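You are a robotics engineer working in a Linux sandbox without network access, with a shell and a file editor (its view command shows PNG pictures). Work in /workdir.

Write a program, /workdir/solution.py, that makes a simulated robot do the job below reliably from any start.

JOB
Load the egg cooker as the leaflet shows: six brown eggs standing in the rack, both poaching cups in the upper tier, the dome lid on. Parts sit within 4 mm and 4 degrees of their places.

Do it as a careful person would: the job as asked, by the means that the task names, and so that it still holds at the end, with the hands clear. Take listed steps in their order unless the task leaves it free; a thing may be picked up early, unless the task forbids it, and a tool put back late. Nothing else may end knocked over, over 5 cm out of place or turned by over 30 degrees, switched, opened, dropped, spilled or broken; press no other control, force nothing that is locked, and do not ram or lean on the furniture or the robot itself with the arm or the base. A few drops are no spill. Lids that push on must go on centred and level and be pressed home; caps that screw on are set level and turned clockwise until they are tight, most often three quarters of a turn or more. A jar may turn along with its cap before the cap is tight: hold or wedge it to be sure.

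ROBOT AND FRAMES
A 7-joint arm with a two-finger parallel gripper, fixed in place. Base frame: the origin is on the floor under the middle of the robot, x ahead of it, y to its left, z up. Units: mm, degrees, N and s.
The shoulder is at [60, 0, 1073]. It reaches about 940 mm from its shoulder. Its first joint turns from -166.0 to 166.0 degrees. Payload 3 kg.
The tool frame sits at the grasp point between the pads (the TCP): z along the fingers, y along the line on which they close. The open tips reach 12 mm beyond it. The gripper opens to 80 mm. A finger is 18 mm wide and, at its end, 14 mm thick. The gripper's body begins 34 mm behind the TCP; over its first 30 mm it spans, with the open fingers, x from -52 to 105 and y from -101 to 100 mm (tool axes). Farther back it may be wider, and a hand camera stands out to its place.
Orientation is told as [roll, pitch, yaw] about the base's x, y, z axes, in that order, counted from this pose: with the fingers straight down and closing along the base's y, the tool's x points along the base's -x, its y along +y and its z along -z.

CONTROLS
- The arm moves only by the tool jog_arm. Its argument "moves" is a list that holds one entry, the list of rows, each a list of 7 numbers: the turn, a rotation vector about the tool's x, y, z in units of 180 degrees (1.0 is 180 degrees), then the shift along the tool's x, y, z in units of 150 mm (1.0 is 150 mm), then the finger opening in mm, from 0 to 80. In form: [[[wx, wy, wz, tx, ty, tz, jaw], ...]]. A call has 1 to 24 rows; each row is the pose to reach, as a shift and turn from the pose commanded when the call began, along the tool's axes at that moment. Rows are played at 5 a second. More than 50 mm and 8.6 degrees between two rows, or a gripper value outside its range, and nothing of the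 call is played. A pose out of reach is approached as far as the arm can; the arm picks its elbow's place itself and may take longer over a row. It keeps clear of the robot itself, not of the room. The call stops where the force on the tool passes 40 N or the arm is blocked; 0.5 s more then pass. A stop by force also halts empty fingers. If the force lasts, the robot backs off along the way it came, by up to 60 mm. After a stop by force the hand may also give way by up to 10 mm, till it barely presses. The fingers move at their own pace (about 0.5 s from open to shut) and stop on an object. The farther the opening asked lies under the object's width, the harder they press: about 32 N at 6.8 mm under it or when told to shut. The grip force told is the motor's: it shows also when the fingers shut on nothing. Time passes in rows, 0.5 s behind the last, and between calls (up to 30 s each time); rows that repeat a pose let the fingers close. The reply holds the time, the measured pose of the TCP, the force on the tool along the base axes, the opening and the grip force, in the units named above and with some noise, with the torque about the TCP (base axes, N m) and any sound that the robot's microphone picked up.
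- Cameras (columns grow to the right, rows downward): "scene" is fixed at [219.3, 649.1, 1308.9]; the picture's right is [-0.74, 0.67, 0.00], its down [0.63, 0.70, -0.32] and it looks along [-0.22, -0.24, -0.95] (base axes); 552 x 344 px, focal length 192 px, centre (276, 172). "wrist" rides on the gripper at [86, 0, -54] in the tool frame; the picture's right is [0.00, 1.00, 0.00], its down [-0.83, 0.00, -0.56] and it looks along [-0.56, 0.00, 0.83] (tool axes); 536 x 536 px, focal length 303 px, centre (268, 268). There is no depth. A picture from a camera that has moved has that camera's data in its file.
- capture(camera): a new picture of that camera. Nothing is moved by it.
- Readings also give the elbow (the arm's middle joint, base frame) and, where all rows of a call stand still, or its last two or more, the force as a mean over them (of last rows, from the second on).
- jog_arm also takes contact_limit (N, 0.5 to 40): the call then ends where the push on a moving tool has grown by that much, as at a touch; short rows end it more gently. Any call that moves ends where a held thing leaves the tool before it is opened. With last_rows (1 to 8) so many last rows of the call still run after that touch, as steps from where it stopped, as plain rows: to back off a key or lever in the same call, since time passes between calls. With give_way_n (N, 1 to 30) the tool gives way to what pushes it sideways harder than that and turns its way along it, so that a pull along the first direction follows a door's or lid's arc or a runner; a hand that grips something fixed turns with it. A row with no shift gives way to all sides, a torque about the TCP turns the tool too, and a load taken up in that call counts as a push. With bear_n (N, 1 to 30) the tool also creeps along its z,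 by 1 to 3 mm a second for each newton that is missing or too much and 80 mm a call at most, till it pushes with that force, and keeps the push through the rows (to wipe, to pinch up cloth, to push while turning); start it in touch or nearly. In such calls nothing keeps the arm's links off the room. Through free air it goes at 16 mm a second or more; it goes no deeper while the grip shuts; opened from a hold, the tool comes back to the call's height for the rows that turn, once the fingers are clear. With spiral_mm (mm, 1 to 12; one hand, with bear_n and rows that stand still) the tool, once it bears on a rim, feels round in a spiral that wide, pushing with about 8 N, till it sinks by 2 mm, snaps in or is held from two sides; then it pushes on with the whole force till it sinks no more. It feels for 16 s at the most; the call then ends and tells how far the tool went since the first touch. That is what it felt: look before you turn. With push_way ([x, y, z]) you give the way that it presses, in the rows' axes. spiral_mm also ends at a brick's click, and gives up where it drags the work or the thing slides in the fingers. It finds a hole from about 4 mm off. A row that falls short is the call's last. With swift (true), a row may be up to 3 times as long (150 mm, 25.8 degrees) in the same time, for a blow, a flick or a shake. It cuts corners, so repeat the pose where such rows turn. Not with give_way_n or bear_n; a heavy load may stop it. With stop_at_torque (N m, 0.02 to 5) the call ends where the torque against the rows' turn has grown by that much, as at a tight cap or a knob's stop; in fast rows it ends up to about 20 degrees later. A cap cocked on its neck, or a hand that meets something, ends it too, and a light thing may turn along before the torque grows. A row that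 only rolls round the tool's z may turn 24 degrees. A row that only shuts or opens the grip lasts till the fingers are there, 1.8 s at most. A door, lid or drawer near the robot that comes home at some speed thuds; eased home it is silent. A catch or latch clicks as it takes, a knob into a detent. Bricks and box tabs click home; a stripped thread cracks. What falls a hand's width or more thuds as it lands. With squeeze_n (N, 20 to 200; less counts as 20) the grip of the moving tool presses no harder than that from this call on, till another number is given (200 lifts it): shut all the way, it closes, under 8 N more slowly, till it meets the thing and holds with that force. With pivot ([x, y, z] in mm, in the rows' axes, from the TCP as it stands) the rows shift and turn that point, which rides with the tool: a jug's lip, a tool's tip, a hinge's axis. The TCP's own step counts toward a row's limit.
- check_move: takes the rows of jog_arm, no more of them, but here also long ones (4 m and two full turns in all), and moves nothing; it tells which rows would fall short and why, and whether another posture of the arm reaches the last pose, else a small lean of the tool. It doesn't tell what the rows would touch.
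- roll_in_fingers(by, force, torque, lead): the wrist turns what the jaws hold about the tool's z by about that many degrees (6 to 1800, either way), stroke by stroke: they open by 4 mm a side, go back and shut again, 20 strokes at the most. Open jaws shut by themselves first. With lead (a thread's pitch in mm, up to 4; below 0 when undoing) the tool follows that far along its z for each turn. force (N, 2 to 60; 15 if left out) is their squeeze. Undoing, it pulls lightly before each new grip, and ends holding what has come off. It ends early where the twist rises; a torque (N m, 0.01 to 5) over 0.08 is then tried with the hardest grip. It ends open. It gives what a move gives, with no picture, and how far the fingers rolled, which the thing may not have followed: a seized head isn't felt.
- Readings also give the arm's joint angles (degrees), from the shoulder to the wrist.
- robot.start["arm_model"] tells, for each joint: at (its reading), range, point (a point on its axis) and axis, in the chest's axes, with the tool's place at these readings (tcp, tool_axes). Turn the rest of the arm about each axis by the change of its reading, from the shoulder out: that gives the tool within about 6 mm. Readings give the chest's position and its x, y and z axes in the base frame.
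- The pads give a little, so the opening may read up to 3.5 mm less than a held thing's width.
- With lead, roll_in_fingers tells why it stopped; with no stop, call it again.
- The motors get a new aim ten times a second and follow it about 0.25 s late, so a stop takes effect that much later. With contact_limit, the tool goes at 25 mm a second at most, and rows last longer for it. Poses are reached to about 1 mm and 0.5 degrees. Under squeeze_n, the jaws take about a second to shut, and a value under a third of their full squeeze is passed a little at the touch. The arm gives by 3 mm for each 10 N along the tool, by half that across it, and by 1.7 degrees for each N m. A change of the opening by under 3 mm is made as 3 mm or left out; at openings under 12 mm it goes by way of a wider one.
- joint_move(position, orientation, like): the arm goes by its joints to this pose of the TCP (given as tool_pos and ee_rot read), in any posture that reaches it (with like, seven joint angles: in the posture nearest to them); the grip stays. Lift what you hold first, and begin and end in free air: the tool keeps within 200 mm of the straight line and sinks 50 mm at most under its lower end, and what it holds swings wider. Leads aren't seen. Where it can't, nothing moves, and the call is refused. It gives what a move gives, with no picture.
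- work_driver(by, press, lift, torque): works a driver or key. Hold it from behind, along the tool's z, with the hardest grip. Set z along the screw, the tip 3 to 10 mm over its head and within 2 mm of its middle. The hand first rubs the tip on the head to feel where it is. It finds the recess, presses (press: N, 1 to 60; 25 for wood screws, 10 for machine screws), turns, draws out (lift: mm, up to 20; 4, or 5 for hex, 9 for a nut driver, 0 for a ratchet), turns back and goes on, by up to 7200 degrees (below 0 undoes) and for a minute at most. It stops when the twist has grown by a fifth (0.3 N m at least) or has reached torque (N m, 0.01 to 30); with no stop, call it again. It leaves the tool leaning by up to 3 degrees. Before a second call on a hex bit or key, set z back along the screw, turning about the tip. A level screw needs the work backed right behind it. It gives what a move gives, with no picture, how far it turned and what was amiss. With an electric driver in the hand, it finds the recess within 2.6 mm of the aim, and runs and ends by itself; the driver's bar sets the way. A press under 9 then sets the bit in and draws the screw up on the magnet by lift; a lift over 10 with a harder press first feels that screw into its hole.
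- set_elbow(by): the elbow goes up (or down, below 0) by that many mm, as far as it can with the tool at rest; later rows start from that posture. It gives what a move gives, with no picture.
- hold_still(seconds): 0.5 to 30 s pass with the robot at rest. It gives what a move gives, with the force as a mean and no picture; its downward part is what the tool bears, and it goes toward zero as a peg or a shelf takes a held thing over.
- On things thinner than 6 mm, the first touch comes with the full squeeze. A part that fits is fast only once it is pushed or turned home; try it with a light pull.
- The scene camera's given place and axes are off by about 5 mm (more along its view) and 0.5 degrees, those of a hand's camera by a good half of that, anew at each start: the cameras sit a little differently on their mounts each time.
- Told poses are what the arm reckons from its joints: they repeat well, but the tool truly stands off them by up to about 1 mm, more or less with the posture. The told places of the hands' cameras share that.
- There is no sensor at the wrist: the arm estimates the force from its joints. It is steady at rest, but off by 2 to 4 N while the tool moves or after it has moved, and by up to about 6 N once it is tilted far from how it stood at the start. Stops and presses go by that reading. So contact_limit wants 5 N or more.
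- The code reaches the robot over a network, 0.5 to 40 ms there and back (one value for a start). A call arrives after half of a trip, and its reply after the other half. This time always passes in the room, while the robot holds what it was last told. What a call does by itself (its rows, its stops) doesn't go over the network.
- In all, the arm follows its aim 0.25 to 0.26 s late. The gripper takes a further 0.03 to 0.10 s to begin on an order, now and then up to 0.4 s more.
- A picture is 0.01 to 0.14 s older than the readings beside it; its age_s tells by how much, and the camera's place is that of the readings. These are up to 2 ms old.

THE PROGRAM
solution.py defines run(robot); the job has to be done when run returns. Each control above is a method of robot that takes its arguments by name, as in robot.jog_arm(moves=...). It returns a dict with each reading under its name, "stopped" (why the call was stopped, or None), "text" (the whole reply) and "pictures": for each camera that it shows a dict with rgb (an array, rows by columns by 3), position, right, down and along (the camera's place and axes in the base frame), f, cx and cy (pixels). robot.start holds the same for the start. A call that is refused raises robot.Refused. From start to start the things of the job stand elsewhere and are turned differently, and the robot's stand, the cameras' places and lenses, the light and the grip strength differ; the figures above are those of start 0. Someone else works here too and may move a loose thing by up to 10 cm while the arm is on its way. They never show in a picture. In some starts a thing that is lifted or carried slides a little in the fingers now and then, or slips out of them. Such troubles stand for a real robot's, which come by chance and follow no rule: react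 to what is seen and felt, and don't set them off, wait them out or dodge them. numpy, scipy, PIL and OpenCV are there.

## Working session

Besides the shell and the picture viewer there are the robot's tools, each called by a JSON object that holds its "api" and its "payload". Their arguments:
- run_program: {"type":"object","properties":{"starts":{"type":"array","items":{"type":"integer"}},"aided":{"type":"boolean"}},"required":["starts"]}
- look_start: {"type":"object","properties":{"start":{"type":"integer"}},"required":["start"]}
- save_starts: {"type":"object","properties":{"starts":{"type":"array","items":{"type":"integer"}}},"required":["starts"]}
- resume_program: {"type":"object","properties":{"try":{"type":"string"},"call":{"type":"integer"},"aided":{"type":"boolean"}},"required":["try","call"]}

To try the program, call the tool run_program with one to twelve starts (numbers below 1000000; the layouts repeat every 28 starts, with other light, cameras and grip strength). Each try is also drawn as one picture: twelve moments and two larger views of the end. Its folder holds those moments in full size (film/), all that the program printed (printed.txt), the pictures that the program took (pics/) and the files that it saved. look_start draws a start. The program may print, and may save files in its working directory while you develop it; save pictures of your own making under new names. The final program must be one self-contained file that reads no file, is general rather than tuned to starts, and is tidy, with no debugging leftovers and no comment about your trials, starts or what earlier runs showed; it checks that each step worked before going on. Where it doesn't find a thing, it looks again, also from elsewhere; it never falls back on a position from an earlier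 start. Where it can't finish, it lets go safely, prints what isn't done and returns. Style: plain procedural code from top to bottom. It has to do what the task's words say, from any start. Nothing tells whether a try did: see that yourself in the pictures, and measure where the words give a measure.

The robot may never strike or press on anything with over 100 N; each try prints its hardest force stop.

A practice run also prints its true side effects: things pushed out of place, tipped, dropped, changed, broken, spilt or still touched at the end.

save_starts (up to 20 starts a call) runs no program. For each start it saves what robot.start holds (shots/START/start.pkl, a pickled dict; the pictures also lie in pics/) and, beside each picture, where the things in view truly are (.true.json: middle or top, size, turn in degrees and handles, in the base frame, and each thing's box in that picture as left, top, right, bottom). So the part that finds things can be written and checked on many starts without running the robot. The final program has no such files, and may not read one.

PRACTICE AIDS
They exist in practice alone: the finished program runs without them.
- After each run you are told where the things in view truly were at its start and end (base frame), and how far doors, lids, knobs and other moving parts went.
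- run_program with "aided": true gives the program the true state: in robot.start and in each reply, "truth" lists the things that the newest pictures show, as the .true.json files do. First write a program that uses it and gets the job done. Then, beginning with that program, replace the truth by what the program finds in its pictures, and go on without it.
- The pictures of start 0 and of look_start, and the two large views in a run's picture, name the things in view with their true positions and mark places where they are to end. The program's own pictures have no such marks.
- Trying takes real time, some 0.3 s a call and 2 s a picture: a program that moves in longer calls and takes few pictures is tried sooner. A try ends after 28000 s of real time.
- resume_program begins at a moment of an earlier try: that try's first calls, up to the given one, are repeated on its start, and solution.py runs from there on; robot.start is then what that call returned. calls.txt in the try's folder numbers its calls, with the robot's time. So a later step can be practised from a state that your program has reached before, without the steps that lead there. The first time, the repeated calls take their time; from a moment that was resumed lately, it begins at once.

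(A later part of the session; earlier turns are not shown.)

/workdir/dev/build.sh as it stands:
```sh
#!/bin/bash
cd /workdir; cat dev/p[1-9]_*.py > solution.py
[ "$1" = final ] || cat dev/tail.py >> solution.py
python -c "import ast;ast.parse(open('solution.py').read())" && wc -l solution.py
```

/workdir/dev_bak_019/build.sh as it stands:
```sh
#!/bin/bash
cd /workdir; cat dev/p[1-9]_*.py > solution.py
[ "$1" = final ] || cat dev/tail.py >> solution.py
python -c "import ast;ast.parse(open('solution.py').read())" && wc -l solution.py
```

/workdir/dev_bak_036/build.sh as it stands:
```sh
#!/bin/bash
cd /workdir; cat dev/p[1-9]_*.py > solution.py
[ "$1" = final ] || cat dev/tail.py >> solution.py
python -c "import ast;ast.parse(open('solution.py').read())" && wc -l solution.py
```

```bash
cd /workdir; dev/build.sh final; wc -l solution.py; awk 'length>100' solution.py | wc -l; grep -n -i -E "truth|log\.txt|open\(|BLIND|start [0-9]" solution.py | head; python3 -c "import ast;ast.parse(open('solution.py').read())"; python3 -m pyflakes solution.py 2>&1 | head
```

```text
1215 solution.py
1215 solution.py
0
python3.13: No module named pyflakes
```

```bash
cd /workdir; sed -n 1,420p solution.py
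```

```text
"""Load the egg cooker as its leaflet shows: rack, six eggs, upper tier, two cups, lid.

Units are mm, degrees and N. A pose is a pair (point, axes) in the base frame; a part's
origin is the middle of its foot, an egg's is its middle. Parts are found by laying their
known outlines on the pictures of the hand's camera, which is first calibrated on the cooker.
"""
from collections import namedtuple
from types import SimpleNamespace

import cv2
import numpy as np
from scipy.ndimage import map_coordinates, maximum_filter, uniform_filter1d
from scipy.optimize import least_squares, linear_sum_assignment
from scipy.spatial.transform import Rotation

UP = np.array([0.0, 0.0, 1.0])
UPRIGHT = np.eye(3)
HAND_DOWN = np.diag([-1.0, 1.0, -1.0])
CAMERA_PLACE = np.array([86.2, 0.0, -54.2])
CAMERA_AXES = np.array([[0, 1, 0], [-0.8271, 0, -0.5621], [-0.5621, 0, 0.8271]]).T
GAMMA = 2.2  # a pixel's value to this power is the light that fell on it

# Round edges of the parts: distance from the axis, bearing, radius, height, whether it is the
# upper edge of its wall, and +1 for a rim or -1 for a hole.
EDGES = {
    "base": [(0, 0, 94.7, 60, True, 1), (0, 0, 74.9, 43.8, True, -1)],
    "rack": [(0, 0, 79.9, 4, True, 1)]
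    + [(52, a, 16.2, 3.8, True, -1) for a in range(0, 360, 60)]
    + [(r, a, 3.7, 3.9, True, -1) for r in (24, 68) for a in range(30, 360, 60)],
    "tier": [(0, 0, 87.9, 70, True, 1)]
    + [(44, a, 25.7, 69.8, True, -1) for a in (0, 180)]
    + [(r, a + b, 3.1, 69.7, True, -1) for a in (90, 270)
       for r, b in ((40, 0), (62, 0), (56.5, 22.9), (56.5, -22.9))],
    "cup": [(0, 0, 29.1, 28.6, True, 1), (0, 0, 28.7, 14.5, False, 1)],
    "knob": [(0, 0, 15.6, 78.7, True, 1), (0, 0, 13.5, 58, False, 1)],
}
EDGES["lid"] = EDGES["knob"] + [(0, 0, 88.5, 3.6, True, 1), (0, 0, 88.3, 0, False, 1),
                                (0, 0, 84, 4.6, True, -1), (0, 0, 84.8, 0, False, -1)]
# The egg's radius and height from its tip down to its blunt end.
EGG_PROFILE = np.array([(20.7 * np.sin(a) * (1 - 0.135 * np.cos(a)), 28.2 * np.cos(a))
                        for a in np.linspace(0, np.pi, 300)])
# The bulk of the parts as stacks of flat rings: height, inner radius, outer radius.
BULK = {
    "base": [(60, 88, 95), (52, 81.5, 95)],
    "rack": [(3, 0, 80)] + [(z, 0, 6) for z in range(11, 52, 8)],
    "tier": [(z, 86, 88) for z in (20, 40)] + [(68, 0, 88), (78, 84, 86)]
    + [(z, 0, 6) for z in range(75, 108, 8)],
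    "cup": [(z, 0, 29) for z in (15, 22, 29)],
    "lid": [(30, 0, 88), (50, 0, 75), (58, 0, 50), (82, 0, 16)],
    "egg": [(z, 0, r) for r, z in EGG_PROFILE[12::24]],
}
REPEAT = {"rack": 60, "tier": 180}  # the turn after which a part looks the same
COUNT = {"rack": 1, "egg": 6, "tier": 1, "cup": 2, "lid": 1}
# The share of a part's outline that has to lie on edges for the part to count as seen.
SURE = {"base": 0.55, "rack": 0.5, "tier": 0.5, "cup": 0.5, "egg": 0.5, "lid": 0.3}
Grip = namedtuple("Grip", [
    "height",   # of the grip over the part's origin
    "leans",    # of the hand, to choose from
    "wide",     # opening outside the cooker
    "narrow",   # opening inside it
    "width",    # between the pads
    "squeeze",
    "doubt",    # a slide in the fingers that seems smaller than this is passed over
    "outlook",  # heights over the seat from which the cooker shows past the held part
    "hover",    # the height from which the part is lowered
    "press",    # how far the arm goes on after the touch; below 0 it backs off
])
GRIPS = {
    "rack": Grip(33, (34, 36, 38), 50, 40, 11.5, 40, 0, (28, 60), 28, 1),
    "egg": Grip(1, (0, 12, 24), 54, 47, 39.7, 20, 1.8, (70, 110), 25, 2.5),
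    "tier": Grip(93, (34, 42), 50, 40, 11.5, 60, 0, (), 60, 2),
    "cup": Grip(21, (0, 12, 24, 36, -15), 76, 68, 57, 20, 2, (70, 110), 35, -1.5),
    "lid": Grip(75, (25, 35, 45), 60, 60, 31, 60, 4, (), 50, 4),
}
OVER_TIER = 30  # the lowest grip on a seated cup at which the fingers clear the tier
# Where a part belongs: on what, how far from its axis, how high over its origin.
SEATS = {"rack": ("base", 0, 44), "egg": ("rack", 52, 23), "tier": ("base", 0, 52),
         "cup": ("tier", 44, 54), "lid": ("tier", 0, 70)}

state = SimpleNamespace()


class Slipped(Exception):
    """The part is not between the fingers."""


class Stuck(Exception):
    """The job can't be carried on."""


class OutOfReach(Stuck):
    """No pose of the hand will do."""


# ---------------------------------------------------------------- geometry

def turn(vector):
    return Rotation.from_rotvec(vector, degrees=True).as_matrix()


def turn_of(axes):
    return Rotation.from_matrix(axes).as_rotvec(degrees=True)


def yawed(angle):
    return turn(UP * angle)


def heading(angle):
    angle = np.radians(angle)
    return np.stack([np.cos(angle), np.sin(angle), 0 * angle], -1)


def bearing(vector):
    return np.degrees(np.arctan2(vector[1], vector[0]))


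def wrapped(angle, period=360):
    return (angle + period / 2) % period - period / 2


def apart(a, b):
    return np.hypot(a[0] - b[0], a[1] - b[1])


def at_height(point, z):
    return np.array([point[0], point[1], z])


def raised(pose, height):
    return pose[0] + height * UP, pose[1]


def yaw_of(axes):
    return bearing((axes[0, 0] + axes[1, 1], axes[1, 0] - axes[0, 1]))


def tilt_of(axes):
    """The shortest turn that takes the upright to the z axis, as a rotation vector."""
    return unit(np.cross(UP, axes[:, 2])) * np.degrees(np.arccos(np.clip(axes[2, 2], -1, 1)))


def joined(a, b):
    return a[0] + a[1] @ b[0], a[1] @ b[1]


def inverse(pose):
    return -pose[1].T @ pose[0], pose[1].T


def difference(a, b):
    """How unlike two poses are: in mm or in degrees, whichever is more."""
    return max(np.linalg.norm(a[0] - b[0]), np.linalg.norm(turn_of(a[1].T @ b[1])))


def unit(vectors):
    return vectors / (np.linalg.norm(vectors, axis=-1, keepdims=True) + 1e-9)


# ---------------------------------------------------------------- pictures

def make_shot(picture, tool=None, gap=None):
    """A picture with its camera; the hand's camera comes with the tool's pose and opening."""
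    place = np.array(picture["position"], float)
    axes = np.array([picture["right"], picture["down"], picture["along"]], float).T
    if tool is not None:
        place = tool[0] + axes @ CAMERA_AXES.T @ CAMERA_PLACE
    light = cv2.GaussianBlur(picture["rgb"].astype(np.float32) ** GAMMA, (0, 0), 0.6)
    shot = SimpleNamespace(rgb=light ** (1 / GAMMA), told=(place, axes), focal=picture["f"],
                           centre=np.array([picture["cx"], picture["cy"]]) - 0.5, tool=tool)
    shot.clear = np.zeros(shot.rgb.shape[:2], np.uint8)
    shot.clear[3:-3, 3:-3] = 1
    if tool is not None:
        hide_hand(shot, gap)
    return shot


def hide_hand(shot, gap):
    """Strike the fingers and the gripper's body out of a picture of the hand's camera."""
    blocks = [[(x, side * (gap / 2 + y), z) for x in (-10, 10) for y, z in section]
              for side in (-1, 1)
              for section in ([(-1.5, 13), (16, 13), (16, -7), (-1.5, -7)],
                              [(6, -2), (17, -2), (29, -20), (29, -45), (6, -45)])]
    blocks.append([(9, y, z) for y in (-90, 90) for z in (-32, -60)])
    place, axes = joined((CAMERA_PLACE, CAMERA_AXES), mount())
    for block in blocks:
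        seen = (np.array(block) - place) @ axes
        corners = seen[:, :2] / seen[:, 2:] * shot.focal + shot.centre
        cv2.fillConvexPoly(shot.clear, cv2.convexHull(corners.astype(np.int32)), 0)


def mount():
    """How the hand's camera truly sits, relative to its told pose."""
    return state.mount[:3], turn(state.mount[3:])


def camera(shot):
    return shot.told if shot.tool is None else joined(shot.told, mount())


def project(shot, points):
    eye, axes = camera(shot)
    seen = (points - eye) @ axes
    return seen[..., :2] / np.maximum(seen[..., 2:], 1) * shot.focal + shot.centre


def ground_point(shot, pixel, z):
    """Where the ray through a pixel is at height z."""
    eye, axes = camera(shot)
    ray = axes @ np.append((pixel - shot.centre) / shot.focal, 1)
    return eye + ray * (z - eye[2]) / min(ray[2], -0.1)


def sample(image, pixels):
    if image.ndim == 3:
        return np.stack([sample(image[..., k], pixels) for k in range(3)], -1)
    return map_coordinates(image, [pixels[..., 1], pixels[..., 0]], order=1, mode="nearest")


def tone(kind, rgb):
    """A measure that is higher on the part than around it, in light and in shadow."""
    red, green, blue = np.moveaxis(rgb, -1, 0)
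    if kind in ("base", "knob", "lid"):
        return (green - red) / (green + red + 20) * (3 if kind == "lid" else 1)
    if kind in ("rack", "tier"):
        return 0.5 * np.log(rgb.min(-1) + 15)
    return (red - blue) / (red + blue + 20)


# ---------------------------------------------------------------- outlines and their fit

def egg_point(normals):
    """The points of the egg's shell that have these normals."""
    flat = np.linalg.norm(normals[:, :2], axis=1)
    radius, height = EGG_PROFILE[(np.c_[flat, normals[:, 2]] @ EGG_PROFILE.T).argmax(1)].T
    return np.c_[unit(normals[:, :2]) * radius[:, None], height]


def outline(kind, pose, eye, holes=True):
    """Points of a part's outline seen from the eye, and the way out of the part at each."""
    eye = pose[1].T @ (eye - pose[0])
    if kind == "egg":
        toward = unit(eye)
        side = unit(np.cross(toward, (0.3, 0.1, 0.9)))
        around = heading(np.arange(0, 360, 3)) @ np.array([side, np.cross(toward, side), toward])
        normals = around
        for _ in range(3):
            sine = (egg_point(normals) * normals).sum(1, keepdims=True) / np.linalg.norm(eye)
            sine = np.minimum(sine, 0.9)
            normals = around * np.sqrt(1 - sine ** 2) + toward * sine
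        return egg_point(normals), normals
    points, normals = [], []
    for offset, direction, radius, height, upper, side in EDGES[kind]:
        if offset and not holes:
            continue
        radial = heading(np.linspace(0, 360, int(10 + 1.6 * radius), endpoint=False))
        ring = offset * heading(direction) + radius * radial + height * UP
        wall_shows = side * (radial * unit(eye - ring)).sum(1)
        keep = (wall_shows < (0.3 if kind == "base" and side < 0 else 0.12)) == upper
        across = unit(np.cross(ring - eye, np.cross(UP, radial)))
        across *= np.sign((across * radial).sum(1, keepdims=True)) * side
        points.append(ring[keep])
        normals.append(across[keep])
    return np.vstack(points), np.vstack(normals)


def hidden(thing, shot, points):
    """Which of a thing's points other things hide; an egg doesn't show against an egg either."""
    eye = camera(shot)[0]
    covered = np.zeros(len(points), bool)
    if thing.kind == "egg" and thing is not state.held:  # its foot is in the holder or the rack
        covered = points[:, 2] < thing.pose[0][2] - 16
    for other in state.things:
        if other is thing or (other.kind == thing.kind and not thing.known):
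            continue
        place, axes = joined(shot.tool, state.grip) if other is state.held else other.pose
        start, ways = (eye - place) @ axes, (points - eye) @ axes
        depth = 3 if other.kind == thing.kind else 1
        for height, inner, outer in BULK[other.kind]:
            share = (height - start[2]) / (ways[:, 2] - 1e-6)
            radius = np.linalg.norm(start[:2] + share[:, None] * ways[:, :2], axis=1)
            on_ring = (radius > inner - 0.5) & (radius < outer + 1.5)
            covered |= on_ring & (share > 0) & (share < depth)
    return covered


def match_edges(thing, pose, shot, reach):
    """For each outline point in view: the picture's edge within reach (px) across the outline."""
    eye, axes = camera(shot)
    points, normals = outline(thing.kind, pose, eye)
    placed = pose[0] + points @ pose[1].T
    pixels = project(shot, placed)
    shown = (sample(shot.clear, pixels) > 0.5) & ~hidden(thing, shot, placed)
    points, pixels = points[shown], pixels[shown]
    across = unit((normals[shown] @ pose[1].T @ axes)[:, :2])
    steps = np.arange(-reach - 2.5, reach + 2.6, 0.25)
    colours = sample(shot.rgb, pixels[:, None] + steps[:, None] * across[:, None])
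    if thing.kind == "lid" and len(points):  # its foot ring is faint behind the glass
        colours = uniform_filter1d(colours, 5, axis=0)
    level, steps = tone(thing.kind, colours), steps[4:-4]
    drop = level[:, :-8] - level[:, 8:]
    if thing is state.held and thing.kind == "egg":  # it may lie against anything, wood too
        drop = 0.3 * np.linalg.norm(np.log((colours[:, :-8] + 15) / (colours[:, 8:] + 15)), axis=-1)
    best = (drop * (np.abs(steps) <= reach) * (1 - 0.3 * np.abs(steps) / reach)).argmax(1)
    change = np.linalg.norm(colours[:, 2:-6] ** GAMMA - colours[:, 6:-2] ** GAMMA, axis=-1)
    change *= np.abs(steps - steps[best, None]) <= 1.5
    weight = np.maximum(change - 0.5 * change.max(1, keepdims=True), 0) + 1e-9
    found = drop[np.arange(len(best)), best] > 0.035
    edges = pixels + across * ((weight * steps).sum(1) / weight.sum(1))[:, None]
    return SimpleNamespace(shot=shot, points=points[found], edges=edges[found],
                           across=across[found], shown=len(points))


def fit(thing, shots, slack, reach=6, pose=None, frame=UPRIGHT, calibrate=False):
    """Lay a thing's outline on the pictures' edges, starting from its pose or the one given.

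    slack tells how far the pose may be off (shift and turn, in the frame's axes) and reach how
    far an edge is sought (px). With calibrate the mount of the hand's camera is fitted too.
    Returns the pose and, for the worst picture, the share of the outline that lies on an edge.
    """
    pose = pose or thing.pose
    slack = np.r_[slack, 0.3, (4, 4, 8, 0.5, 0.5, 0.5) if calibrate else ()]
    slack[5] = slack[5] if thing.kind in REPEAT else 0.01
    change = np.zeros(len(slack))

    def changed(values):
        if calibrate:
            state.mount = values[7:].copy()
        return pose[0] + frame @ values[:3], turn(frame @ values[3:6]) @ pose[1]

    def misses(values):
        point, axes = changed(values)
        return [((project(m.shot, point + m.points @ axes.T) - m.edges) * m.across).sum(1)
                + values[6] for m in matches]

    for width in (reach, reach, reach * 0.6, 3, 2, 2):
        matches = [match_edges(thing, changed(change), shot, max(width, 2)) for shot in shots]
        if sum(len(m.points) for m in matches) < 15:
            return pose, 0.0
        for _ in range(2):
            weight = 0.4 / np.hypot(max(width / 5, 0.4), np.concatenate(misses(change)))
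            change = least_squares(lambda v: np.r_[np.concatenate(misses(v)) * weight, v / slack],
                                   change, x_scale=slack, max_nfev=3).x
    shares = [(np.abs(miss) < 1).sum() / max(m.shown, 25)
              for m, miss in zip(matches, misses(change))]
    return changed(change), min(shares)


# ---------------------------------------------------------------- finding things

def new_thing(kind, pose, known=False):
    """slot is the bearing of its seat on the part under it, once it has been put there."""
    return SimpleNamespace(kind=kind, pose=pose, known=known, slot=None)


def the(kind):
    return next(thing for thing in state.things if thing.kind == kind)


def loose(kind):
    return [thing for thing in state.things if thing.kind == kind and thing.slot is None]


def seated(kind):
    return [thing for thing in state.things if thing.kind == kind and thing.slot is not None]


def in_cooker(thing):
    return apart(thing.pose[0], the("base").pose[0]) < 90


def slopes(kind, shot, blur):
    """The rise of a kind's tone to the right and downward, and where the picture is clear."""
    level = cv2.GaussianBlur(tone(kind, shot.rgb), (0, 0), blur)
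    down, right = np.gradient(level * blur)
    return np.dstack([right, down, shot.clear])


def edge_scores(kind, shot, slope, points, axes, holes):
    """How well a part's outline lies on edges if it stands at each of these nearby points."""
    eye, view = camera(shot)
    rim, normals = outline(kind, (points.mean(0), axes), eye, holes)
    every = 1 if holes else max(len(rim) // 40, 1)
    across = unit((normals[::every] @ axes.T @ view)[:, :2])
    pixels = project(shot, points[:, None] + rim[::every] @ axes.T)
    pixels = np.rint(np.clip(pixels, 0, np.array(slope.shape[1::-1]) - 1)).astype(int)
    seen = slope[pixels[..., 1], pixels[..., 0]]
    drop = np.tanh(-(seen[..., :2] * across).sum(-1) / 0.04) * seen[..., 2]
    return drop.sum(1) / np.maximum(seen[..., 2].sum(1), 0.7 * len(across))


def candidates(kind, shot, centre, radius, most, lean=UPRIGHT):
    """The likeliest poses of a part within a radius of the centre, at its height."""
    kind = "knob" if kind == "lid" else kind
    pixel = np.linalg.norm(camera(shot)[0] - centre) / shot.focal
    step = max(2.5 * pixel, 2.0)
    slope = slopes(kind, shot, 0.7 * step / pixel)
    offsets = np.arange(-radius, radius + step, step)
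    grid = centre + np.dstack(np.meshgrid(offsets, offsets, 0))
    scores = np.zeros(grid.shape[:2])
    for i in range(0, len(offsets), 24):
        for j in range(0, len(offsets), 24):
            tile = grid[i:i + 24, j:j + 24]
            scores[i:i + 24, j:j + 24] = edge_scores(
                kind, shot, slope, tile.reshape(-1, 3), lean, False).reshape(tile.shape[:2])
    peaks = (scores == maximum_filter(scores, int(30 / step))) & (scores > 0.25)
    poses = []
    for point in grid[peaks][np.argsort(-scores[peaks])[:most]]:
        turns = [lean @ yawed(yaw) for yaw in range(0, REPEAT.get(kind, 1), 3)]
        marks = [edge_scores(kind, shot, slope, point[None], axes, True)[0] for axes in turns]
        poses.append((point, turns[np.argmax(marks)]))
    return poses


def right_colour(kind, pose, shot):
    """Eggs are brown, cups yellow and the lid's knob is teal; the others go by their shape."""
    if kind not in ("egg", "cup", "lid"):
        return True
    radius, height = {"egg": (10, 3), "cup": (24, 26), "lid": (10, 75)}[kind]
    spots = pose[0] + (height * UP + radius * heading(np.arange(0, 360, 20))) @ pose[1].T
```

```bash
cd /workdir; sed -n 420,830p solution.py
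```

```text
    spots = pose[0] + (height * UP + radius * heading(np.arange(0, 360, 20))) @ pose[1].T
    red, green, blue = np.median(sample(shot.rgb, project(shot, spots)), 0) + 5
    if kind == "lid":
        return green > 1.1 * red
    yellow = green ** 2 / (red * blue)  # a warm or cool cast leaves this as it is
    return red > 1.3 * blue and (yellow > 1.45 if kind == "cup" else 0.7 < yellow < 1.45)


def find(kind, shot, centre, radius):
    """The poses of all parts of a kind that show near the centre, the clearest first."""
    found = []
    for pose in candidates(kind, shot, centre, radius, COUNT.get(kind, 1) + 4):
        if right_colour(kind, pose, shot):
            slack = (10, 10, 10, 2, 2, 5) if kind in REPEAT else (10, 10, 1, 0.3, 0.3, 1)
            found.append(fit(new_thing(kind, pose), [shot], slack))
    poses = []
    for pose, share in sorted(found, key=lambda result: -result[1]):
        if share > SURE[kind] and all(apart(pose[0], other[0]) > 35 for other in poses):
            poses.append(pose)
    return poses


def note_places(kind, poses):
    """Give the loose things of a kind the nearest of these poses; return those that got one."""
    poses = [pose for pose in poses if all(apart(pose[0], t.pose[0]) > 25 for t in seated(kind))]
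    things, noted = loose(kind), []
    costs = np.array([[apart(t.pose[0], pose[0]) ** 2 for pose in poses] for t in things])
    pairs = dict(zip(*linear_sum_assignment(costs.reshape(len(things), len(poses)))[::-1]))
    for k, pose in enumerate(poses):
        if k in pairs:
            things[pairs[k]].pose = pose
            noted.append(things[pairs[k]])
        elif len(seated(kind)) + len(loose(kind)) < COUNT[kind]:
            state.things.append(new_thing(kind, pose, known=True))
            noted.append(state.things[-1])
    return noted


def best_fit(thing, shots, starts, slack, reach, frame=UPRIGHT):
    """Fit from one starting pose after the other, till the outline lies well."""
    best = (thing.pose, 0.0)
    for pose in starts:
        best = max(best, fit(thing, shots, slack, reach, pose, frame), key=lambda result: result[1])
        if best[1] > SURE[thing.kind] + 0.25:
            break
    return best


def spot_fallen(thing, shots):
    """The pose of a part that fell near its noted place, at any height and leaning too, or None."""
    kind, best = thing.kind, (thing.pose, 0.0)
    others = [t.pose[0] for t in state.things if t.kind == kind and t is not thing]
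    lowest = state.table - (20 if kind == "cup" else 5)  # an upturned cup seems to stand deeper
    for tilt in [0 * UP, *(24 * heading(np.arange(0, 360, 60)))]:
        for z in state.table + np.arange(0, 160, 12):
            centre = at_height(thing.pose[0], z)
            for pose in candidates(kind, shots[0], centre, 170, len(others) + 2, turn(tilt)):
                if right_colour(kind, pose, shots[0]):
                    pose, share = fit(thing, shots, (15, 15, 15, 10, 10, 10), 20, pose)
                    free = all(apart(pose[0], other) > 25 for other in others)
                    if share > best[1] and free and pose[0][2] > lowest:
                        best = pose, share
        if best[1] > SURE[kind] - 0.1:
            return best[0]
    return None


def teal_patches(shot):
    """The middles and sizes (px) of the largest teal patches: strong ones first, then pale ones."""
    for least in (0.12, 0.05):
        teal = (tone("base", shot.rgb) > least) & (shot.clear > 0)
        boxes = cv2.connectedComponentsWithStats(teal.astype(np.uint8))[2][1:]
        for box in sorted(boxes, key=lambda box: -box[4])[:4]:
            yield box[:2] + box[2:4] / 2, box[2:4].max()


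def spot_base(shot):
    """The cooker's base in a picture, at whatever height it stands, and how well it fits."""
    best = (None, 0.0)
    for middle, extent in teal_patches(shot):
        for drop in 150 * 1.1 ** np.arange(18):
            z = camera(shot)[0][2] - drop
            centre = ground_point(shot, middle, z) - 60 * UP
            size = 190 * shot.focal / np.linalg.norm(centre - camera(shot)[0])
            if 0.6 < extent / size < 1.7:
                for pose in candidates("base", shot, centre, 60, 1):
                    result = fit(new_thing("base", pose), [shot], (30, 30, 30, 0.3, 0.3, 1))
                    best = max(best, result, key=lambda r: r[1])
        if best[1] > SURE["base"] + 0.25:
            break
    return best


def lamp_bearing(shot, base):
    """The bearing of the orange lamp on the base's wall, or None if it doesn't show."""
    angles = np.arange(0, 360, 0.25)
    wall = base + 93 * heading(angles)
    pixels = project(shot, wall + np.arange(18, 37)[:, None, None] * UP)
    shows = (heading(angles) * unit(camera(shot)[0] - wall)).sum(1) > 0.35
    orange = uniform_filter1d(-tone("base", sample(shot.rgb, pixels)), 5, axis=0)
    middle = uniform_filter1d(orange, 24, mode="wrap")
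    contrast = middle - np.maximum(np.roll(middle, 40, 1), np.roll(middle, -40, 1))
    contrast *= shows & (sample(shot.clear, pixels) > 0.5) & (middle > 0.05)
    row, column = np.unravel_index(contrast.argmax(), contrast.shape)
    if contrast[row, column] < 0.2:
        return None
    near = np.arange(-32, 33)
    profile = orange[row].take(column + near, mode="wrap")
    weight = np.clip(profile - middle[row, column] + 0.7 * contrast[row, column],
                     0, 0.4 * contrast[row, column])
    return angles[column] + 0.25 * (weight @ near) / weight.sum()


# ---------------------------------------------------------------- moving

def tool_pose():
    turned = Rotation.from_euler("xyz", state.reading["ee_rot"], degrees=True).as_matrix()
    return np.array(state.reading["tool_pos"], float), turned @ HAND_DOWN


def azimuth(point):
    return bearing(point - state.shoulder)


def hand_axes(outward, lean, spin):
    """Fingers leaning toward a bearing; at a spin of 180 the camera is on that side."""
    return yawed(outward) @ turn((0, -lean, 0)) @ yawed(spin) @ HAND_DOWN


def lean_and_spin(pose):
    """The hand's lean as a rotation vector, and its spin counted from the way out of the arm."""
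    lean = tilt_of(pose[1] @ HAND_DOWN)
    yaw = yaw_of(turn(-lean) @ pose[1] @ HAND_DOWN)
    return lean, wrapped(yaw - azimuth(pose[0]) - 47) + 47


def wrist(pose):
    """The middle of the arm's wrist: behind the hand, and off its axis toward the shoulder."""
    along = pose[1][:, 2]
    inward = state.shoulder - pose[0]
    return pose[0] - 207 * along + 88 * unit(inward - (inward @ along) * along)


def wrist_points(pose):
    """Points under the wrist, which stands out to the left along the axis of its joint."""
    ahead = unit(wrist(pose) - state.shoulder)
    left = unit(np.cross(ahead, pose[1][:, 2]))
    spread = [a * ahead + b * left for a in (-45, 0, 45) for b in (-45, 0, 45, 90)]
    return wrist(pose) - 75 * UP + spread


def reachable(pose):
    stretch = np.linalg.norm(wrist(pose) - state.shoulder)
    return stretch < 714 and -105 < lean_and_spin(pose)[1] < 200


def hand_points(opening):
    """Points on the fingers and on the front of the gripper's body, in the tool's frame."""
    section = ((0, 12), (7, 12), (14.5, 12), (0, -4), (14.5, -4), (20.5, -12), (26.5, -20))
    fingers = [(x, side * (opening / 2 + y), z)
               for side in (-1, 1) for x in (-9, 0, 9) for y, z in section]
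    body = [(x, y, -34) for x in (-40, 0, 50, 100) for y in range(-100, 101, 25)]
    return np.array(fingers + body)


def rings(but):
    """The rings of all things but one: x, y, height, inner radius, outer radius."""
    return np.array([(*(thing.pose[0] + height * thing.pose[1][:, 2]), inner, outer)
                     for thing in state.things if thing is not but
                     for height, inner, outer in BULK[thing.kind]]).reshape(-1, 5)


def safe_level(start, goal):
    """The height at which the hand and its load clear everything between two poses."""
    near = rings(state.held)
    way = (goal[0] - start[0])[:2]
    share = np.clip((near[:, :2] - start[0][:2]) @ way / (way @ way + 1), 0, 1)
    off = np.linalg.norm(start[0][:2] + share[:, None] * way - near[:, :2], axis=1)
    top = near[off < near[:, 4] + 150, 2].max(initial=state.table + 60)
    hang = max(-(hand_points(80) @ axes[2]).min() for axes in (start[1], goal[1]))
    if state.held:
        foot = -(start[1] @ state.grip[0])[2] + (28 if state.held.kind == "egg" else 0)
        hang = max(hang, foot + 15)  # it may slide down on the way
    return top + hang + 16


def line(start, goal, step=40):
    """Poses from start to goal in steps that a row can take, within the wrist's range."""
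    (lean_a, spin_a), (lean_b, spin_b) = lean_and_spin(start), lean_and_spin(goal)
    yaw_a, yaw_b = spin_a + azimuth(start[0]), spin_b + azimuth(goal[0])
    turning = np.hypot(yaw_b - yaw_a, np.linalg.norm(lean_b - lean_a))
    count = int(max(np.linalg.norm(goal[0] - start[0]) / step, turning / 6)) + 1
    return [(start[0] + s * (goal[0] - start[0]),
             turn(lean_a + s * (lean_b - lean_a)) @ yawed(yaw_a + s * (yaw_b - yaw_a)) @ HAND_DOWN)
            for s in np.arange(1, count + 1) / count]


def follow(poses, **options):
    """Play the poses as rows. Returns True if a touch, a force or the arm's reach ended the move.

    Rows count from the pose last commanded, which isn't told: state.aim reckons it, and is drawn
    a little toward the measured pose after each call.
    """
    for first in range(0, len(poses), 20):
        chunk = poses[first:first + 20]
        steps = [joined(inverse(state.aim), pose) for pose in chunk]
        rows = [[*map(float, turn_of(axes) / 180), *map(float, shift / 150), float(state.jaw)]
                for shift, axes in steps]
        state.reading = state.robot.jog_arm(moves=[rows], **options)
        stopped = state.reading["stopped"]
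        shift, axes = joined(inverse(chunk[-1]), tool_pose())
        trust = 1 if stopped or np.linalg.norm(shift) > 3 else 0.3
        state.aim = joined(chunk[-1], (trust * shift, turn(trust * turn_of(axes))))
        if state.held and state.reading["finger_gap"] < GRIPS[state.held.kind].width - 7:
            raise Slipped
        if stopped or difference(chunk[-1], state.aim) > 8:
            return True
    return False


def twisted():
    """From a posture with the upper arm back and turned aside, the first joint winds up."""
    joints = state.reading["joint angles"]
    return joints[1] < 0 and abs(joints[2]) > 45


def untwist():
    """Rise into free air and have the arm take its plain posture there, the elbow on top."""
    rise(max(state.table + 300 - state.aim[0][2], 40))
    plain = [float(azimuth(state.aim[0])), 10, 0, 105, 0, 65, -float(lean_and_spin(state.aim)[1])]
    try:
        state.reading = state.robot.joint_move(position=state.reading["tool_pos"],
                                               orientation=state.reading["ee_rot"], like=plain)
    except state.robot.Refused:
        state.reading = state.robot.set_elbow(by=200)
    state.aim = tool_pose()


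def travel(goal):
    """Go to a pose, over everything that stands on the way, and come to rest there."""
    for _ in range(4):
        corners = [state.aim, goal]
        turning = np.linalg.norm(turn_of(goal[1] @ state.aim[1].T))
        if apart(state.aim[0], goal[0]) > 8 or turning > 10:
            level = safe_level(state.aim, goal)
            corners[1:1] = [(at_height(point, level), axes)
                            for point, axes in corners if point[2] < level]
        poses = []
        for start, end in zip(corners, corners[1:]):
            poses += line(start, end) + [end]
        if follow(poses + [goal]) or twisted():
            untwist()
        elif np.linalg.norm(tool_pose()[0] - goal[0]) < 4:
            return
    raise Stuck("the hand can't get to where it should be")


def lower(goal, beyond, force):
    """Come straight down on a pose till something is touched; returns the height left over it.

    The arm lands a little differently each time, so the last bit starts from a well centred stop.
    """
    near, top = raised(goal, 5), (at_height(goal[0], state.aim[0][2]), goal[1])
    for _ in range(5):
        follow(line(state.aim, top))
        if follow(line(top, near, 5) + [near], contact_limit=force):
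            return tool_pose()[0][2] - goal[0][2]
        if apart(tool_pose()[0], goal[0]) < 0.45:
            break
        top = raised(goal, 14)
    end = raised(goal, -beyond)
    follow(line(near, end, 2.5) + [end, end], contact_limit=force)
    return tool_pose()[0][2] - goal[0][2]


def set_fingers(opening, **options):
    state.jaw = opening
    follow([state.aim] * (4 if opening else 6), **options)


def rise(height):
    start = raised(state.aim, 15)
    follow(line(state.aim, start, 5) + line(start, raised(state.aim, height), 20))


def snap():
    picture = state.robot.capture(camera="wrist")["pictures"]["wrist"]
    return make_shot(picture, tool_pose(), state.reading["finger_gap"])


def look_from(pose):
    """A picture from this pose of the hand, or from as near to it as the arm gets."""
    for _ in range(30):
        if not reachable(pose):
            pose = pose[0] - 10 * heading(azimuth(pose[0])), pose[1]
    travel(pose)
    return snap()


def look_at(point, distance, axes):
    return look_from((point - axes @ (distance * CAMERA_AXES[:, 2] + CAMERA_PLACE), axes))


# ---------------------------------------------------------------- looking round

def sight_base(shots):
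    """If the base shows in one of these pictures, go and look at it; returns that new picture."""
    pose, share = max((spot_base(shot) for shot in shots), key=lambda result: result[1])
    if share > SURE["base"]:
        shot = look_at(pose[0], 400, hand_axes(azimuth(pose[0]), 34, 180))
        pose, share = spot_base(shot)
        if share > SURE["base"]:
            state.things.append(new_thing("base", pose, known=True))
            state.table = pose[0][2]
            return shot
    return None


def find_base():
    """Find the base in the first pictures, or else by looking where the scene camera points."""
    pictures, level = state.robot.start["pictures"], state.aim[0][2]
    scene = make_shot(pictures["scene"])
    near = make_shot(pictures["wrist"], tool_pose(), state.reading["finger_gap"])
    state.table = level - 200  # on the high side, till it has been measured
    watched = azimuth(ground_point(scene, scene.centre, level - 300))
    shot = sight_base([scene, near])
    for lean, spin in ((34, 180), (10, 90), (0, 0)):
        for outward in (watched, watched - 25, watched + 25):
            point = at_height(state.shoulder + 600 * heading(outward), level)
            shot = shot or sight_base([look_from((point, hand_axes(outward, lean, spin)))])
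    if shot is None:
        raise Stuck("the cooker's base was not found")
    return shot


def calibrate(far):
    """Fit the mount of the hand's camera and the base's place to views from all round."""
    base = the("base")
    for _ in range(3):
        over = base.pose[0] + 135 * UP
        shots = [look_from((over, hand_axes(azimuth(over), lean, spin)))
                 for lean, spin in ((30, 180), (0, 180), (0, 90), (0, 0), (0, -90))]
        slack = (10, 10, 10, 0.01, 0.01, 0.01)
        rough, _ = fit(base, [far] + shots, slack, 25, calibrate=True)
        pose, share = fit(base, [far] + shots, slack, 25, rough, calibrate=True)
        if share > SURE["base"]:
            base.pose, state.table = pose, pose[0][2]
            return
        state.mount = np.zeros(6)
        far = look_at(base.pose[0], 400, hand_axes(azimuth(base.pose[0]), 34, 180))
        base.pose = spot_base(far)[0] or base.pose
    raise Stuck("the views of the base don't agree")


def resting_height(kind):
    """About the height of a part's origin while it waits on a board, an egg in its holder."""
    return state.table + (43 if kind == "egg" else 8)


def survey(kinds):
    """Look over the table on both sides of the cooker till all loose parts of these kinds show."""
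    base = the("base").pose[0]
    found = {kind: [] for kind in kinds}
    for swing, lean, spin in ((20, 34, 180), (-24, 34, 180), (0, 34, 180), (20, 10, 90),
                              (-24, 10, 90), (-24, 0, -90), (20, 0, -90), (0, 0, 0), (0, 0, 180)):
        outward = azimuth(base) + swing
        point = state.shoulder + (apart(base, state.shoulder) - 30) * heading(outward)
        shot = look_from((at_height(point, state.table + 290), hand_axes(outward, lean, spin)))
        middle = ground_point(shot, shot.centre - (0, 40), state.table)
        for kind in kinds:
            placed = [thing.pose for thing in seated(kind)]
            for pose in find(kind, shot, at_height(middle, resting_height(kind)), 300):
                if all(apart(pose[0], other[0]) > 30 for other in found[kind] + placed):
                    found[kind].append(pose)
        kinds = [kind for kind in kinds if len(found[kind] + seated(kind)) < COUNT[kind]]
        if not kinds:
            break
    for kind, poses in found.items():
        noted = note_places(kind, poses)
        state.things = [t for t in state.things if t.kind != kind or t.slot is not None
                        or any(t is other for other in noted)]


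def hunt(thing, slot):
    """Look for a part that has fallen or is missing: nearby, then over the whole table.

    Returns the part, or None if it wasn't nearby.
    """
    centre = at_height(thing.pose[0], state.table + 60)
    thing.slot, state.jaw = None, 80
    shots = [look_at(centre, 330, hand_axes(azimuth(centre), lean, spin))
             for lean, spin in ((34, 180), (10, 90), (0, 0))]
    pose = spot_fallen(thing, shots)
    if pose is None:
        survey([thing.kind])
        return None
    thing.pose = pose
    if np.linalg.norm(pose[0] - seat(thing.kind, slot)[0]) < 6:
        thing.slot = slot
    return thing


def shift_cooker(part, point, yaw):
    """Give a part of the cooker a new place and yaw; the rest of it goes along."""
    spin = wrapped(yaw - yaw_of(part.pose[1]), REPEAT.get(part.kind, 360))
    shift = joined((at_height(point, 0), yawed(spin)), (-at_height(part.pose[0], 0), UPRIGHT))
    for thing in state.things:
        if thing.kind == "base" or thing.slot is not None:
            thing.pose = joined(shift, thing.pose)
```

```bash
cd /workdir; sed -n 830,1215p solution.py
```

```text
def still_there(kind, shot):
    """Measure the base or a part that sits in it; False if it doesn't show where it was."""
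    thing = the(kind)
    pose, share = fit(thing, [shot], (3, 3, 0.02, 0.01, 0.01, 1), 6)
    if share > SURE[kind]:
        thing.pose = pose
    return share > SURE[kind]


def read_lamp():
    """Take the base's yaw from the lamp on its wall; the rack and the tier are lined up with it."""
    point = the("base").pose[0]
    front = azimuth(point) + 180
    sides = [front + swing for swing in (0, 45, -45, 90, -90)]
    for _ in range(6):
        side = sides.pop(0)
        shot = look_at(point + 30 * UP, 250, hand_axes(side + 180, 25, 0))
        if fit(the("base"), [shot], (0.5, 0.5, 0.02, 0.01, 0.01, 1), 3)[1] < SURE["base"] - 0.2:
            return False
        lamp = lamp_bearing(shot, point)
        if lamp is not None and (abs(wrapped(lamp - side)) < 12 or abs(wrapped(lamp - front)) > 90):
            shift_cooker(the("base"), point, lamp + 90)
            return True
        sides.insert(0 if lamp is not None else len(sides), front if lamp is None else lamp)
    return False


def find_cooker_again():
    """Find the cooker's place and yaw after it was moved: by the tier, once that is on."""
    part = (seated("tier") or [the("base")])[0]
    centre = part.pose[0]
    for lean, spin in ((34, 180), (10, 90), (0, 0), (34, 180)):
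        shot = look_at(centre, 420, hand_axes(azimuth(centre), lean, spin))
        for point, axes in candidates(part.kind, shot, centre, 160, 3):
            shift_cooker(part, point, yaw_of(axes if part.kind == "tier" else part.pose[1]))
            if fit(part, [shot], (3, 3, 0.02, 0.01, 0.01, 1))[1] > SURE[part.kind]:
                shots = [look_at(point + 60 * UP, 260, hand_axes(azimuth(point), 34, 180)),
                         look_at(point + 60 * UP, 260, hand_axes(azimuth(point), 0, 0))]
                pose, share = fit(part, shots, (5, 5, 0.02, 0.01, 0.01, 2), 8)
                shift_cooker(part, pose[0], yaw_of(pose[1]))
                if share > SURE[part.kind] and (part.kind == "tier" or read_lamp()):
                    return
    raise Stuck("the cooker was not found again")


# ---------------------------------------------------------------- choosing grips

def seat(kind, slot):
    support, offset, height = SEATS[kind]
    point, yaw = the(support).pose[0], yaw_of(the(support).pose[1])
    return point + offset * heading(yaw + slot) + height * UP, yawed(yaw)


def seat_pose(kind, slot, angle, grip):
    """The pose of the hand in which a part, held with this grip and turned so, is on its seat."""
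    point, axes = seat(kind, slot)
    tool = joined((point, axes @ yawed(angle)), inverse(grip))
    if kind == "cup":  # it sinks the last bit by itself
        tool = raised(tool, max(point[2] + OVER_TIER - tool[0][2], 0))
    return tool


def misfit(thing):
    """How far a thing is from its seat: mm and degrees."""
    point, axes = seat(thing.kind, thing.slot)
    angle = np.linalg.norm(tilt_of(thing.pose[1]))
    if thing.kind in REPEAT:
        angle = np.hypot(angle, wrapped(yaw_of(thing.pose[1]) - yaw_of(axes), REPEAT[thing.kind]))
    return np.linalg.norm(thing.pose[0] - point), angle


def room(tool, opening, near):
    """How far each point of the hand and the wrist stays from the rings and the table."""
    points = np.vstack([tool[0] + hand_points(opening) @ tool[1].T, wrist_points(tool)])
    radius = np.linalg.norm(points[:, None, :2] - near[:, :2], axis=-1)
    aside = np.maximum(radius - near[:, 4], near[:, 3] - radius)
    gaps = np.maximum(aside, points[:, None, 2] - near[:, 2]).min(1)
    return np.minimum(gaps, points[:, 2] - state.table)


def lifted_clear(tool, margin):
    while room(tool, state.jaw, rings(None)).min() < margin:
        tool = raised(tool, 10)
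    return tool


def workable(tool):
    return reachable(tool) and reachable(raised(tool, 50))


def best_tool(options, thing, opening):
    """The index of the reachable pose that keeps clearest of other things and suits the arm."""
    near, costs = rings(thing), []
    for tool in options:
        lean, spin = lean_and_spin(tool)
        size = np.linalg.norm(lean)
        awkward = abs(wrapped(bearing(lean) + 90 - azimuth(tool[0]))) * size / 34 + size * 3
        crowding = np.exp(-np.maximum(room(tool, opening, near), -15) / 2.5).sum()
        cost = crowding + 0.02 * awkward + 0.001 * abs(spin - 45)
        costs.append(cost if workable(tool) else np.inf)
    if min(costs, default=np.inf) == np.inf:
        raise OutOfReach(f"the arm can't reach there with the {thing.kind}")
    return int(np.argmin(costs))


def opening_for(thing):
    grip = GRIPS[thing.kind]
    return grip.narrow if in_cooker(thing) else grip.wide


def grip_point(thing, slot):
    """An egg that goes between two others is held higher, to keep the fingers over the rim."""
    height = OVER_TIER if thing.kind == "cup" and in_cooker(thing) else GRIPS[thing.kind].height
    if thing.kind == "egg":
        height += 4.5 * ({(slot - 60) % 360, (slot + 60) % 360} <= {t.slot for t in seated("egg")})
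    return thing.pose[0] + height * thing.pose[1][:, 2]


def grasp_pose(thing, slot, hold):
    tilt = tilt_of(thing.pose[1])
    return grip_point(thing, slot), turn(tilt) @ hand_axes(*hold, 180)


def choose_hold(thing, slot):
    """The bearing and the lean of the hand with which a thing can be taken and put on its seat."""
    def suits_seat(hold):
        grip = joined(inverse(grasp_pose(thing, slot, hold)), thing.pose)
        return any(workable(seat_pose(thing.kind, slot, angle, grip))
                   for angle in range(0, 360, REPEAT.get(thing.kind, 60)))

    holds = [(outward, lean) for lean in GRIPS[thing.kind].leans for outward in range(0, 360, 5)
             if suits_seat((outward, lean))]
    options = [grasp_pose(thing, slot, hold) for hold in holds]
    return holds[best_tool(options, thing, opening_for(thing))]


# ---------------------------------------------------------------- taking and putting

def pick_out(thing, shot):
    """Bring a thing's pose up to date from one picture; False if it doesn't show there."""
    if in_cooker(thing) or np.linalg.norm(tilt_of(thing.pose[1])) > 5:
        pose, share = fit(thing, [shot], (3, 3, 2, 3, 3, 3), 10)
        if share > SURE[thing.kind]:
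            thing.pose = pose
        return True
    noted = note_places(thing.kind, find(thing.kind, shot, thing.pose[0], 140))
    return any(thing is other for other in noted)


def study(thing, slot):
    """Measure a thing from several sides and stay over it. Returns the hold; None if it's gone."""
    for _ in range(3):
        state.jaw = opening_for(thing)
        point, axes = grasp_pose(thing, slot, choose_hold(thing, slot))
        spin = lean_and_spin((point, axes))[1]
        sides = [lifted_clear((point + 100 * UP, axes @ yawed(90 if spin > 45 else -90)), 25)]
        if thing.kind == "egg" and thing.slot is not None:  # its lean is hard to see
            sides = [(point + 55 * UP, hand_axes(azimuth(point), 0, other))
                     for other in ((-90, 0, 90, 180) if spin > 45 else (180, 90, 0, -90))]
        shots = [look_from(pose) for pose in sides]
        if not pick_out(thing, shots[0]):
            return None
        if apart(grip_point(thing, slot), point) > 40:
            continue
        hold = choose_hold(thing, slot)
        shots.append(look_from(lifted_clear(raised(grasp_pose(thing, slot, hold), 50), 5)))
        starts = [raised(thing.pose, height) for height in (0, -7, 7)]
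        pose, share = best_fit(thing, shots, starts, (8, 8, 8, 4, 4, 5), 12)
        if share > SURE[thing.kind]:
            thing.pose = pose
            return hold
    return None


def take(thing, slot, hold):
    grip, grasp = GRIPS[thing.kind], grasp_pose(thing, slot, hold)
    if lower(grasp, 0, 8) > 3:
        raise Slipped
    set_fingers(0, squeeze_n=grip.squeeze)
    if abs(state.reading["finger_gap"] - grip.width) > 4:
        raise Slipped
    state.held, state.taken_at, state.gap = thing, tool_pose(), state.reading["finger_gap"]
    point, axes = joined(inverse(tool_pose()), thing.pose)
    off_centre = joined(inverse(tool_pose()), (grip_point(thing, slot), UPRIGHT))[0][1]
    state.grip = point - (0, off_centre, 0), axes
    thing.slot = None
    rise(40)


def check_grip(shot):
    """Measure how the part sits in the fingers; it may have slid or swung between the pads."""
    thing, tool = state.held, shot.tool
    swings, slack = (0, 7, -7, 14, -14), (3, 3, 3, 3, 3, 3)
    if thing.kind == "egg":  # its outline hardly changes with a swing
        swings, slack = (0,), (1.2, 0.5, 2, 1, 0.5, 1)
    starts = [joined((tool[0], tool[1] @ turn((0, swing, 0))), state.grip) for swing in swings]
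    starts = [raised(pose, -drop) for drop in (0, 5, 10, 15) for pose in starts]
    pose, share = best_fit(thing, [shot], starts, slack, 12, yawed(bearing(tool[1][:, 1]) - 90))
    if share > SURE[thing.kind] and difference(pose, starts[0]) > GRIPS[thing.kind].doubt:
        state.grip = joined(inverse(tool), pose)


def let_go(opening):
    state.held = None
    set_fingers(opening)
    rise(50)


def slid_far():
    """A part that has slid to the fingers' tips lets them close a little further."""
    return state.reading["finger_gap"] < state.gap - 1.8


def put(thing, slot):
    """Set the held part on its seat and let go. If that can't be done, put the part back."""
    grip, support = GRIPS[thing.kind], SEATS[thing.kind][0]

    def tool_for(angle):
        return seat_pose(thing.kind, slot, angle, state.grip)

    angles = range(0, 360, REPEAT.get(thing.kind, 3))
    angle = angles[best_tool([tool_for(a) for a in angles], thing, grip.narrow)]
    seen = not grip.outlook or slid_far() or any(
        still_there(support, look_from(raised(tool_for(angle), height))) for height in grip.outlook)
    for _ in range(4):
        if not seen or slid_far():
            break
        goal = tool_for(angle)
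        shot = look_from(raised(goal, grip.hover))
        check_grip(shot)
        still_there(support, shot)
        if difference(goal, tool_for(angle)) < 3 and -5 < lower(tool_for(angle), 7, 6) < 3:
            follow([raised(state.aim, -grip.press)] * 3)
            point, axes = joined(tool_pose(), state.grip)
            thing.pose, thing.slot = (at_height(point, seat(thing.kind, slot)[0][2]), axes), slot
            let_go(grip.narrow)
            return True
    put_back()
    find_cooker_again()
    if thing.kind == "tier":  # it may have come down on the eggs
        inspect("egg")
    return False


def put_back():
    """Set the held part down where it was taken."""
    travel(raised(state.taken_at, 40))
    lower(state.taken_at, 7, 6)
    let_go(opening_for(state.held))


# ---------------------------------------------------------------- setting things right

def slide_rack(grasp, goal):
    """Take the top of the rack's post in one pose of the hand and slide it to another."""
    state.jaw = 22
    travel(raised(grasp, 50))
    if lower(grasp, 0, 8) <= 3:
        set_fingers(0, squeeze_n=GRIPS["rack"].squeeze)
        follow(line(state.aim, goal, 1.5) + [goal, goal])
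    let_go(22)


def pull_rack_nearer():
    """A rack that is too far out to be lifted may still be reached with the fingers' tips."""
    rack = the("rack")
    angle = azimuth(rack.pose[0]) + 6  # turned a little, which lifts the wrist's bulge
    outward, axes = heading(angle), hand_axes(angle, 44, 180)
    still_there("rack", look_from((rack.pose[0] + 100 * UP, axes)))
    point = rack.pose[0] + 48 * UP - 11 * outward
    slide_rack((point, axes), (point + UP - 25 * outward, axes))
    rack.pose = rack.pose[0] - 25 * outward, rack.pose[1]


def centre_rack():
    """Slide the loaded rack back to its place."""
    rack, (point, axes) = the("rack"), seat("rack", 0)
    options = [(rack.pose[0] + 42 * UP, hand_axes(angle, 0, 180)) for angle in range(0, 360, 10)]
    grasp = options[best_tool(options, rack, 22)]
    spin = yawed(wrapped(yaw_of(axes) - yaw_of(rack.pose[1]), REPEAT["rack"]))
    slide_rack(grasp, (at_height(point, grasp[0][2] + 1), spin @ grasp[1]))


def upturned(cup, slot, hold):
    """A cup looks much the same either way up, so the shut fingers feel for its hollow."""
    set_fingers(0)
    left = lower(grasp_pose(cup, slot, hold), 0, 8)
    rise(50)
    set_fingers(opening_for(cup))
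    return left > 12


# ---------------------------------------------------------------- the job

def install(kind, slot):
    """Bring a part of this kind to its seat, and see that it sits there."""
    thing, puts, fell = next((t for t in seated(kind) if t.slot == slot), None), 0, False
    for _ in range(12):
        if thing is None:
            if not loose(kind):
                survey([kind])
            if not loose(kind):
                raise Stuck(f"no {kind} was found")
            thing = min(loose(kind), key=lambda t: apart(t.pose[0], the("base").pose[0]))
        try:
            hold = study(thing, slot)
        except OutOfReach:
            if kind != "rack":
                raise
            pull_rack_nearer()
            continue
        if hold is None:
            thing = hunt(thing, slot)
            continue
        if kind == "cup" and fell and upturned(thing, slot, hold):
            raise Stuck("a cup that fell lies upside down or can't be got at")
        if thing.slot is not None and max(misfit(thing)) < min(2.1 + 0.2 * puts, 3.4):
            return
        opening = opening_for(thing)
        try:
            take(thing, slot, hold)
            puts, fell = puts + put(thing, slot), False
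        except Slipped:
            thing.pose = at_height(state.aim[0], thing.pose[0][2]), UPRIGHT
            let_go(opening)
            thing, fell = hunt(thing, slot), True
    raise Stuck(f"the {kind} could not be seated")


def inspect(kind):
    """Measure the seated parts of a kind from all round, and set right those that are off."""
    for limit in (2.6, 2.6, 2.6, 3.2, 4, 4):
        state.jaw = 80
        over = at_height(the("base").pose[0], seat(kind, 0)[0][2] + 65)
        shots = [look_from((over, hand_axes(azimuth(over), 0, spin)))
                 for spin in range(-100, 200, 59)]
        off = []
        for thing in [the(SEATS[kind][0])] + seated(kind):
            thing.pose, _ = fit(thing, shots, (3, 3, 2, 4, 4, 3), 8)
            if thing.kind == kind and max(misfit(thing)) > limit:
                off.append(thing.slot)
        if kind == "egg" and max(misfit(the("rack"))) > limit - 0.6:
            centre_rack()
        elif not off:
            return
        for slot in off:
            install(kind, slot)
    raise Stuck(f"the {kind}s don't sit as they should")


def give_up():
    """Let go of the held part where it was taken or, failing that, on what is under the hand."""
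    opening = GRIPS[state.held.kind].wide
    try:
        put_back()
    except Slipped:
        let_go(opening)
    except Stuck:
        state.held = None
        lower((at_height(state.aim[0], state.table + 15), state.aim[1]), 0, 6)
        let_go(opening)


def run(robot):
    state.robot, state.reading, state.jaw = robot, robot.start, 80
    state.aim, state.mount, state.things, state.held = tool_pose(), np.zeros(6), [], None
    state.shoulder = np.add(robot.start["chest position"], robot.start["arm_model"]["point"][1])
    to_do = list(COUNT)
    try:
        calibrate(find_base())
        survey(to_do)
        if not read_lamp():
            find_cooker_again()
        for kind, count in COUNT.items():
            for slot in range(0, 360, 360 // count):
                install(kind, slot)
            if count > 1:
                inspect(kind)
            to_do.remove(kind)
        print("The egg cooker is loaded.")
    except (Stuck, robot.Refused) as trouble:
        print(f"Stopped: {trouble}. Not done: {', '.join(to_do)}.")
        if state.held:
            give_up()
    rise(80)
```

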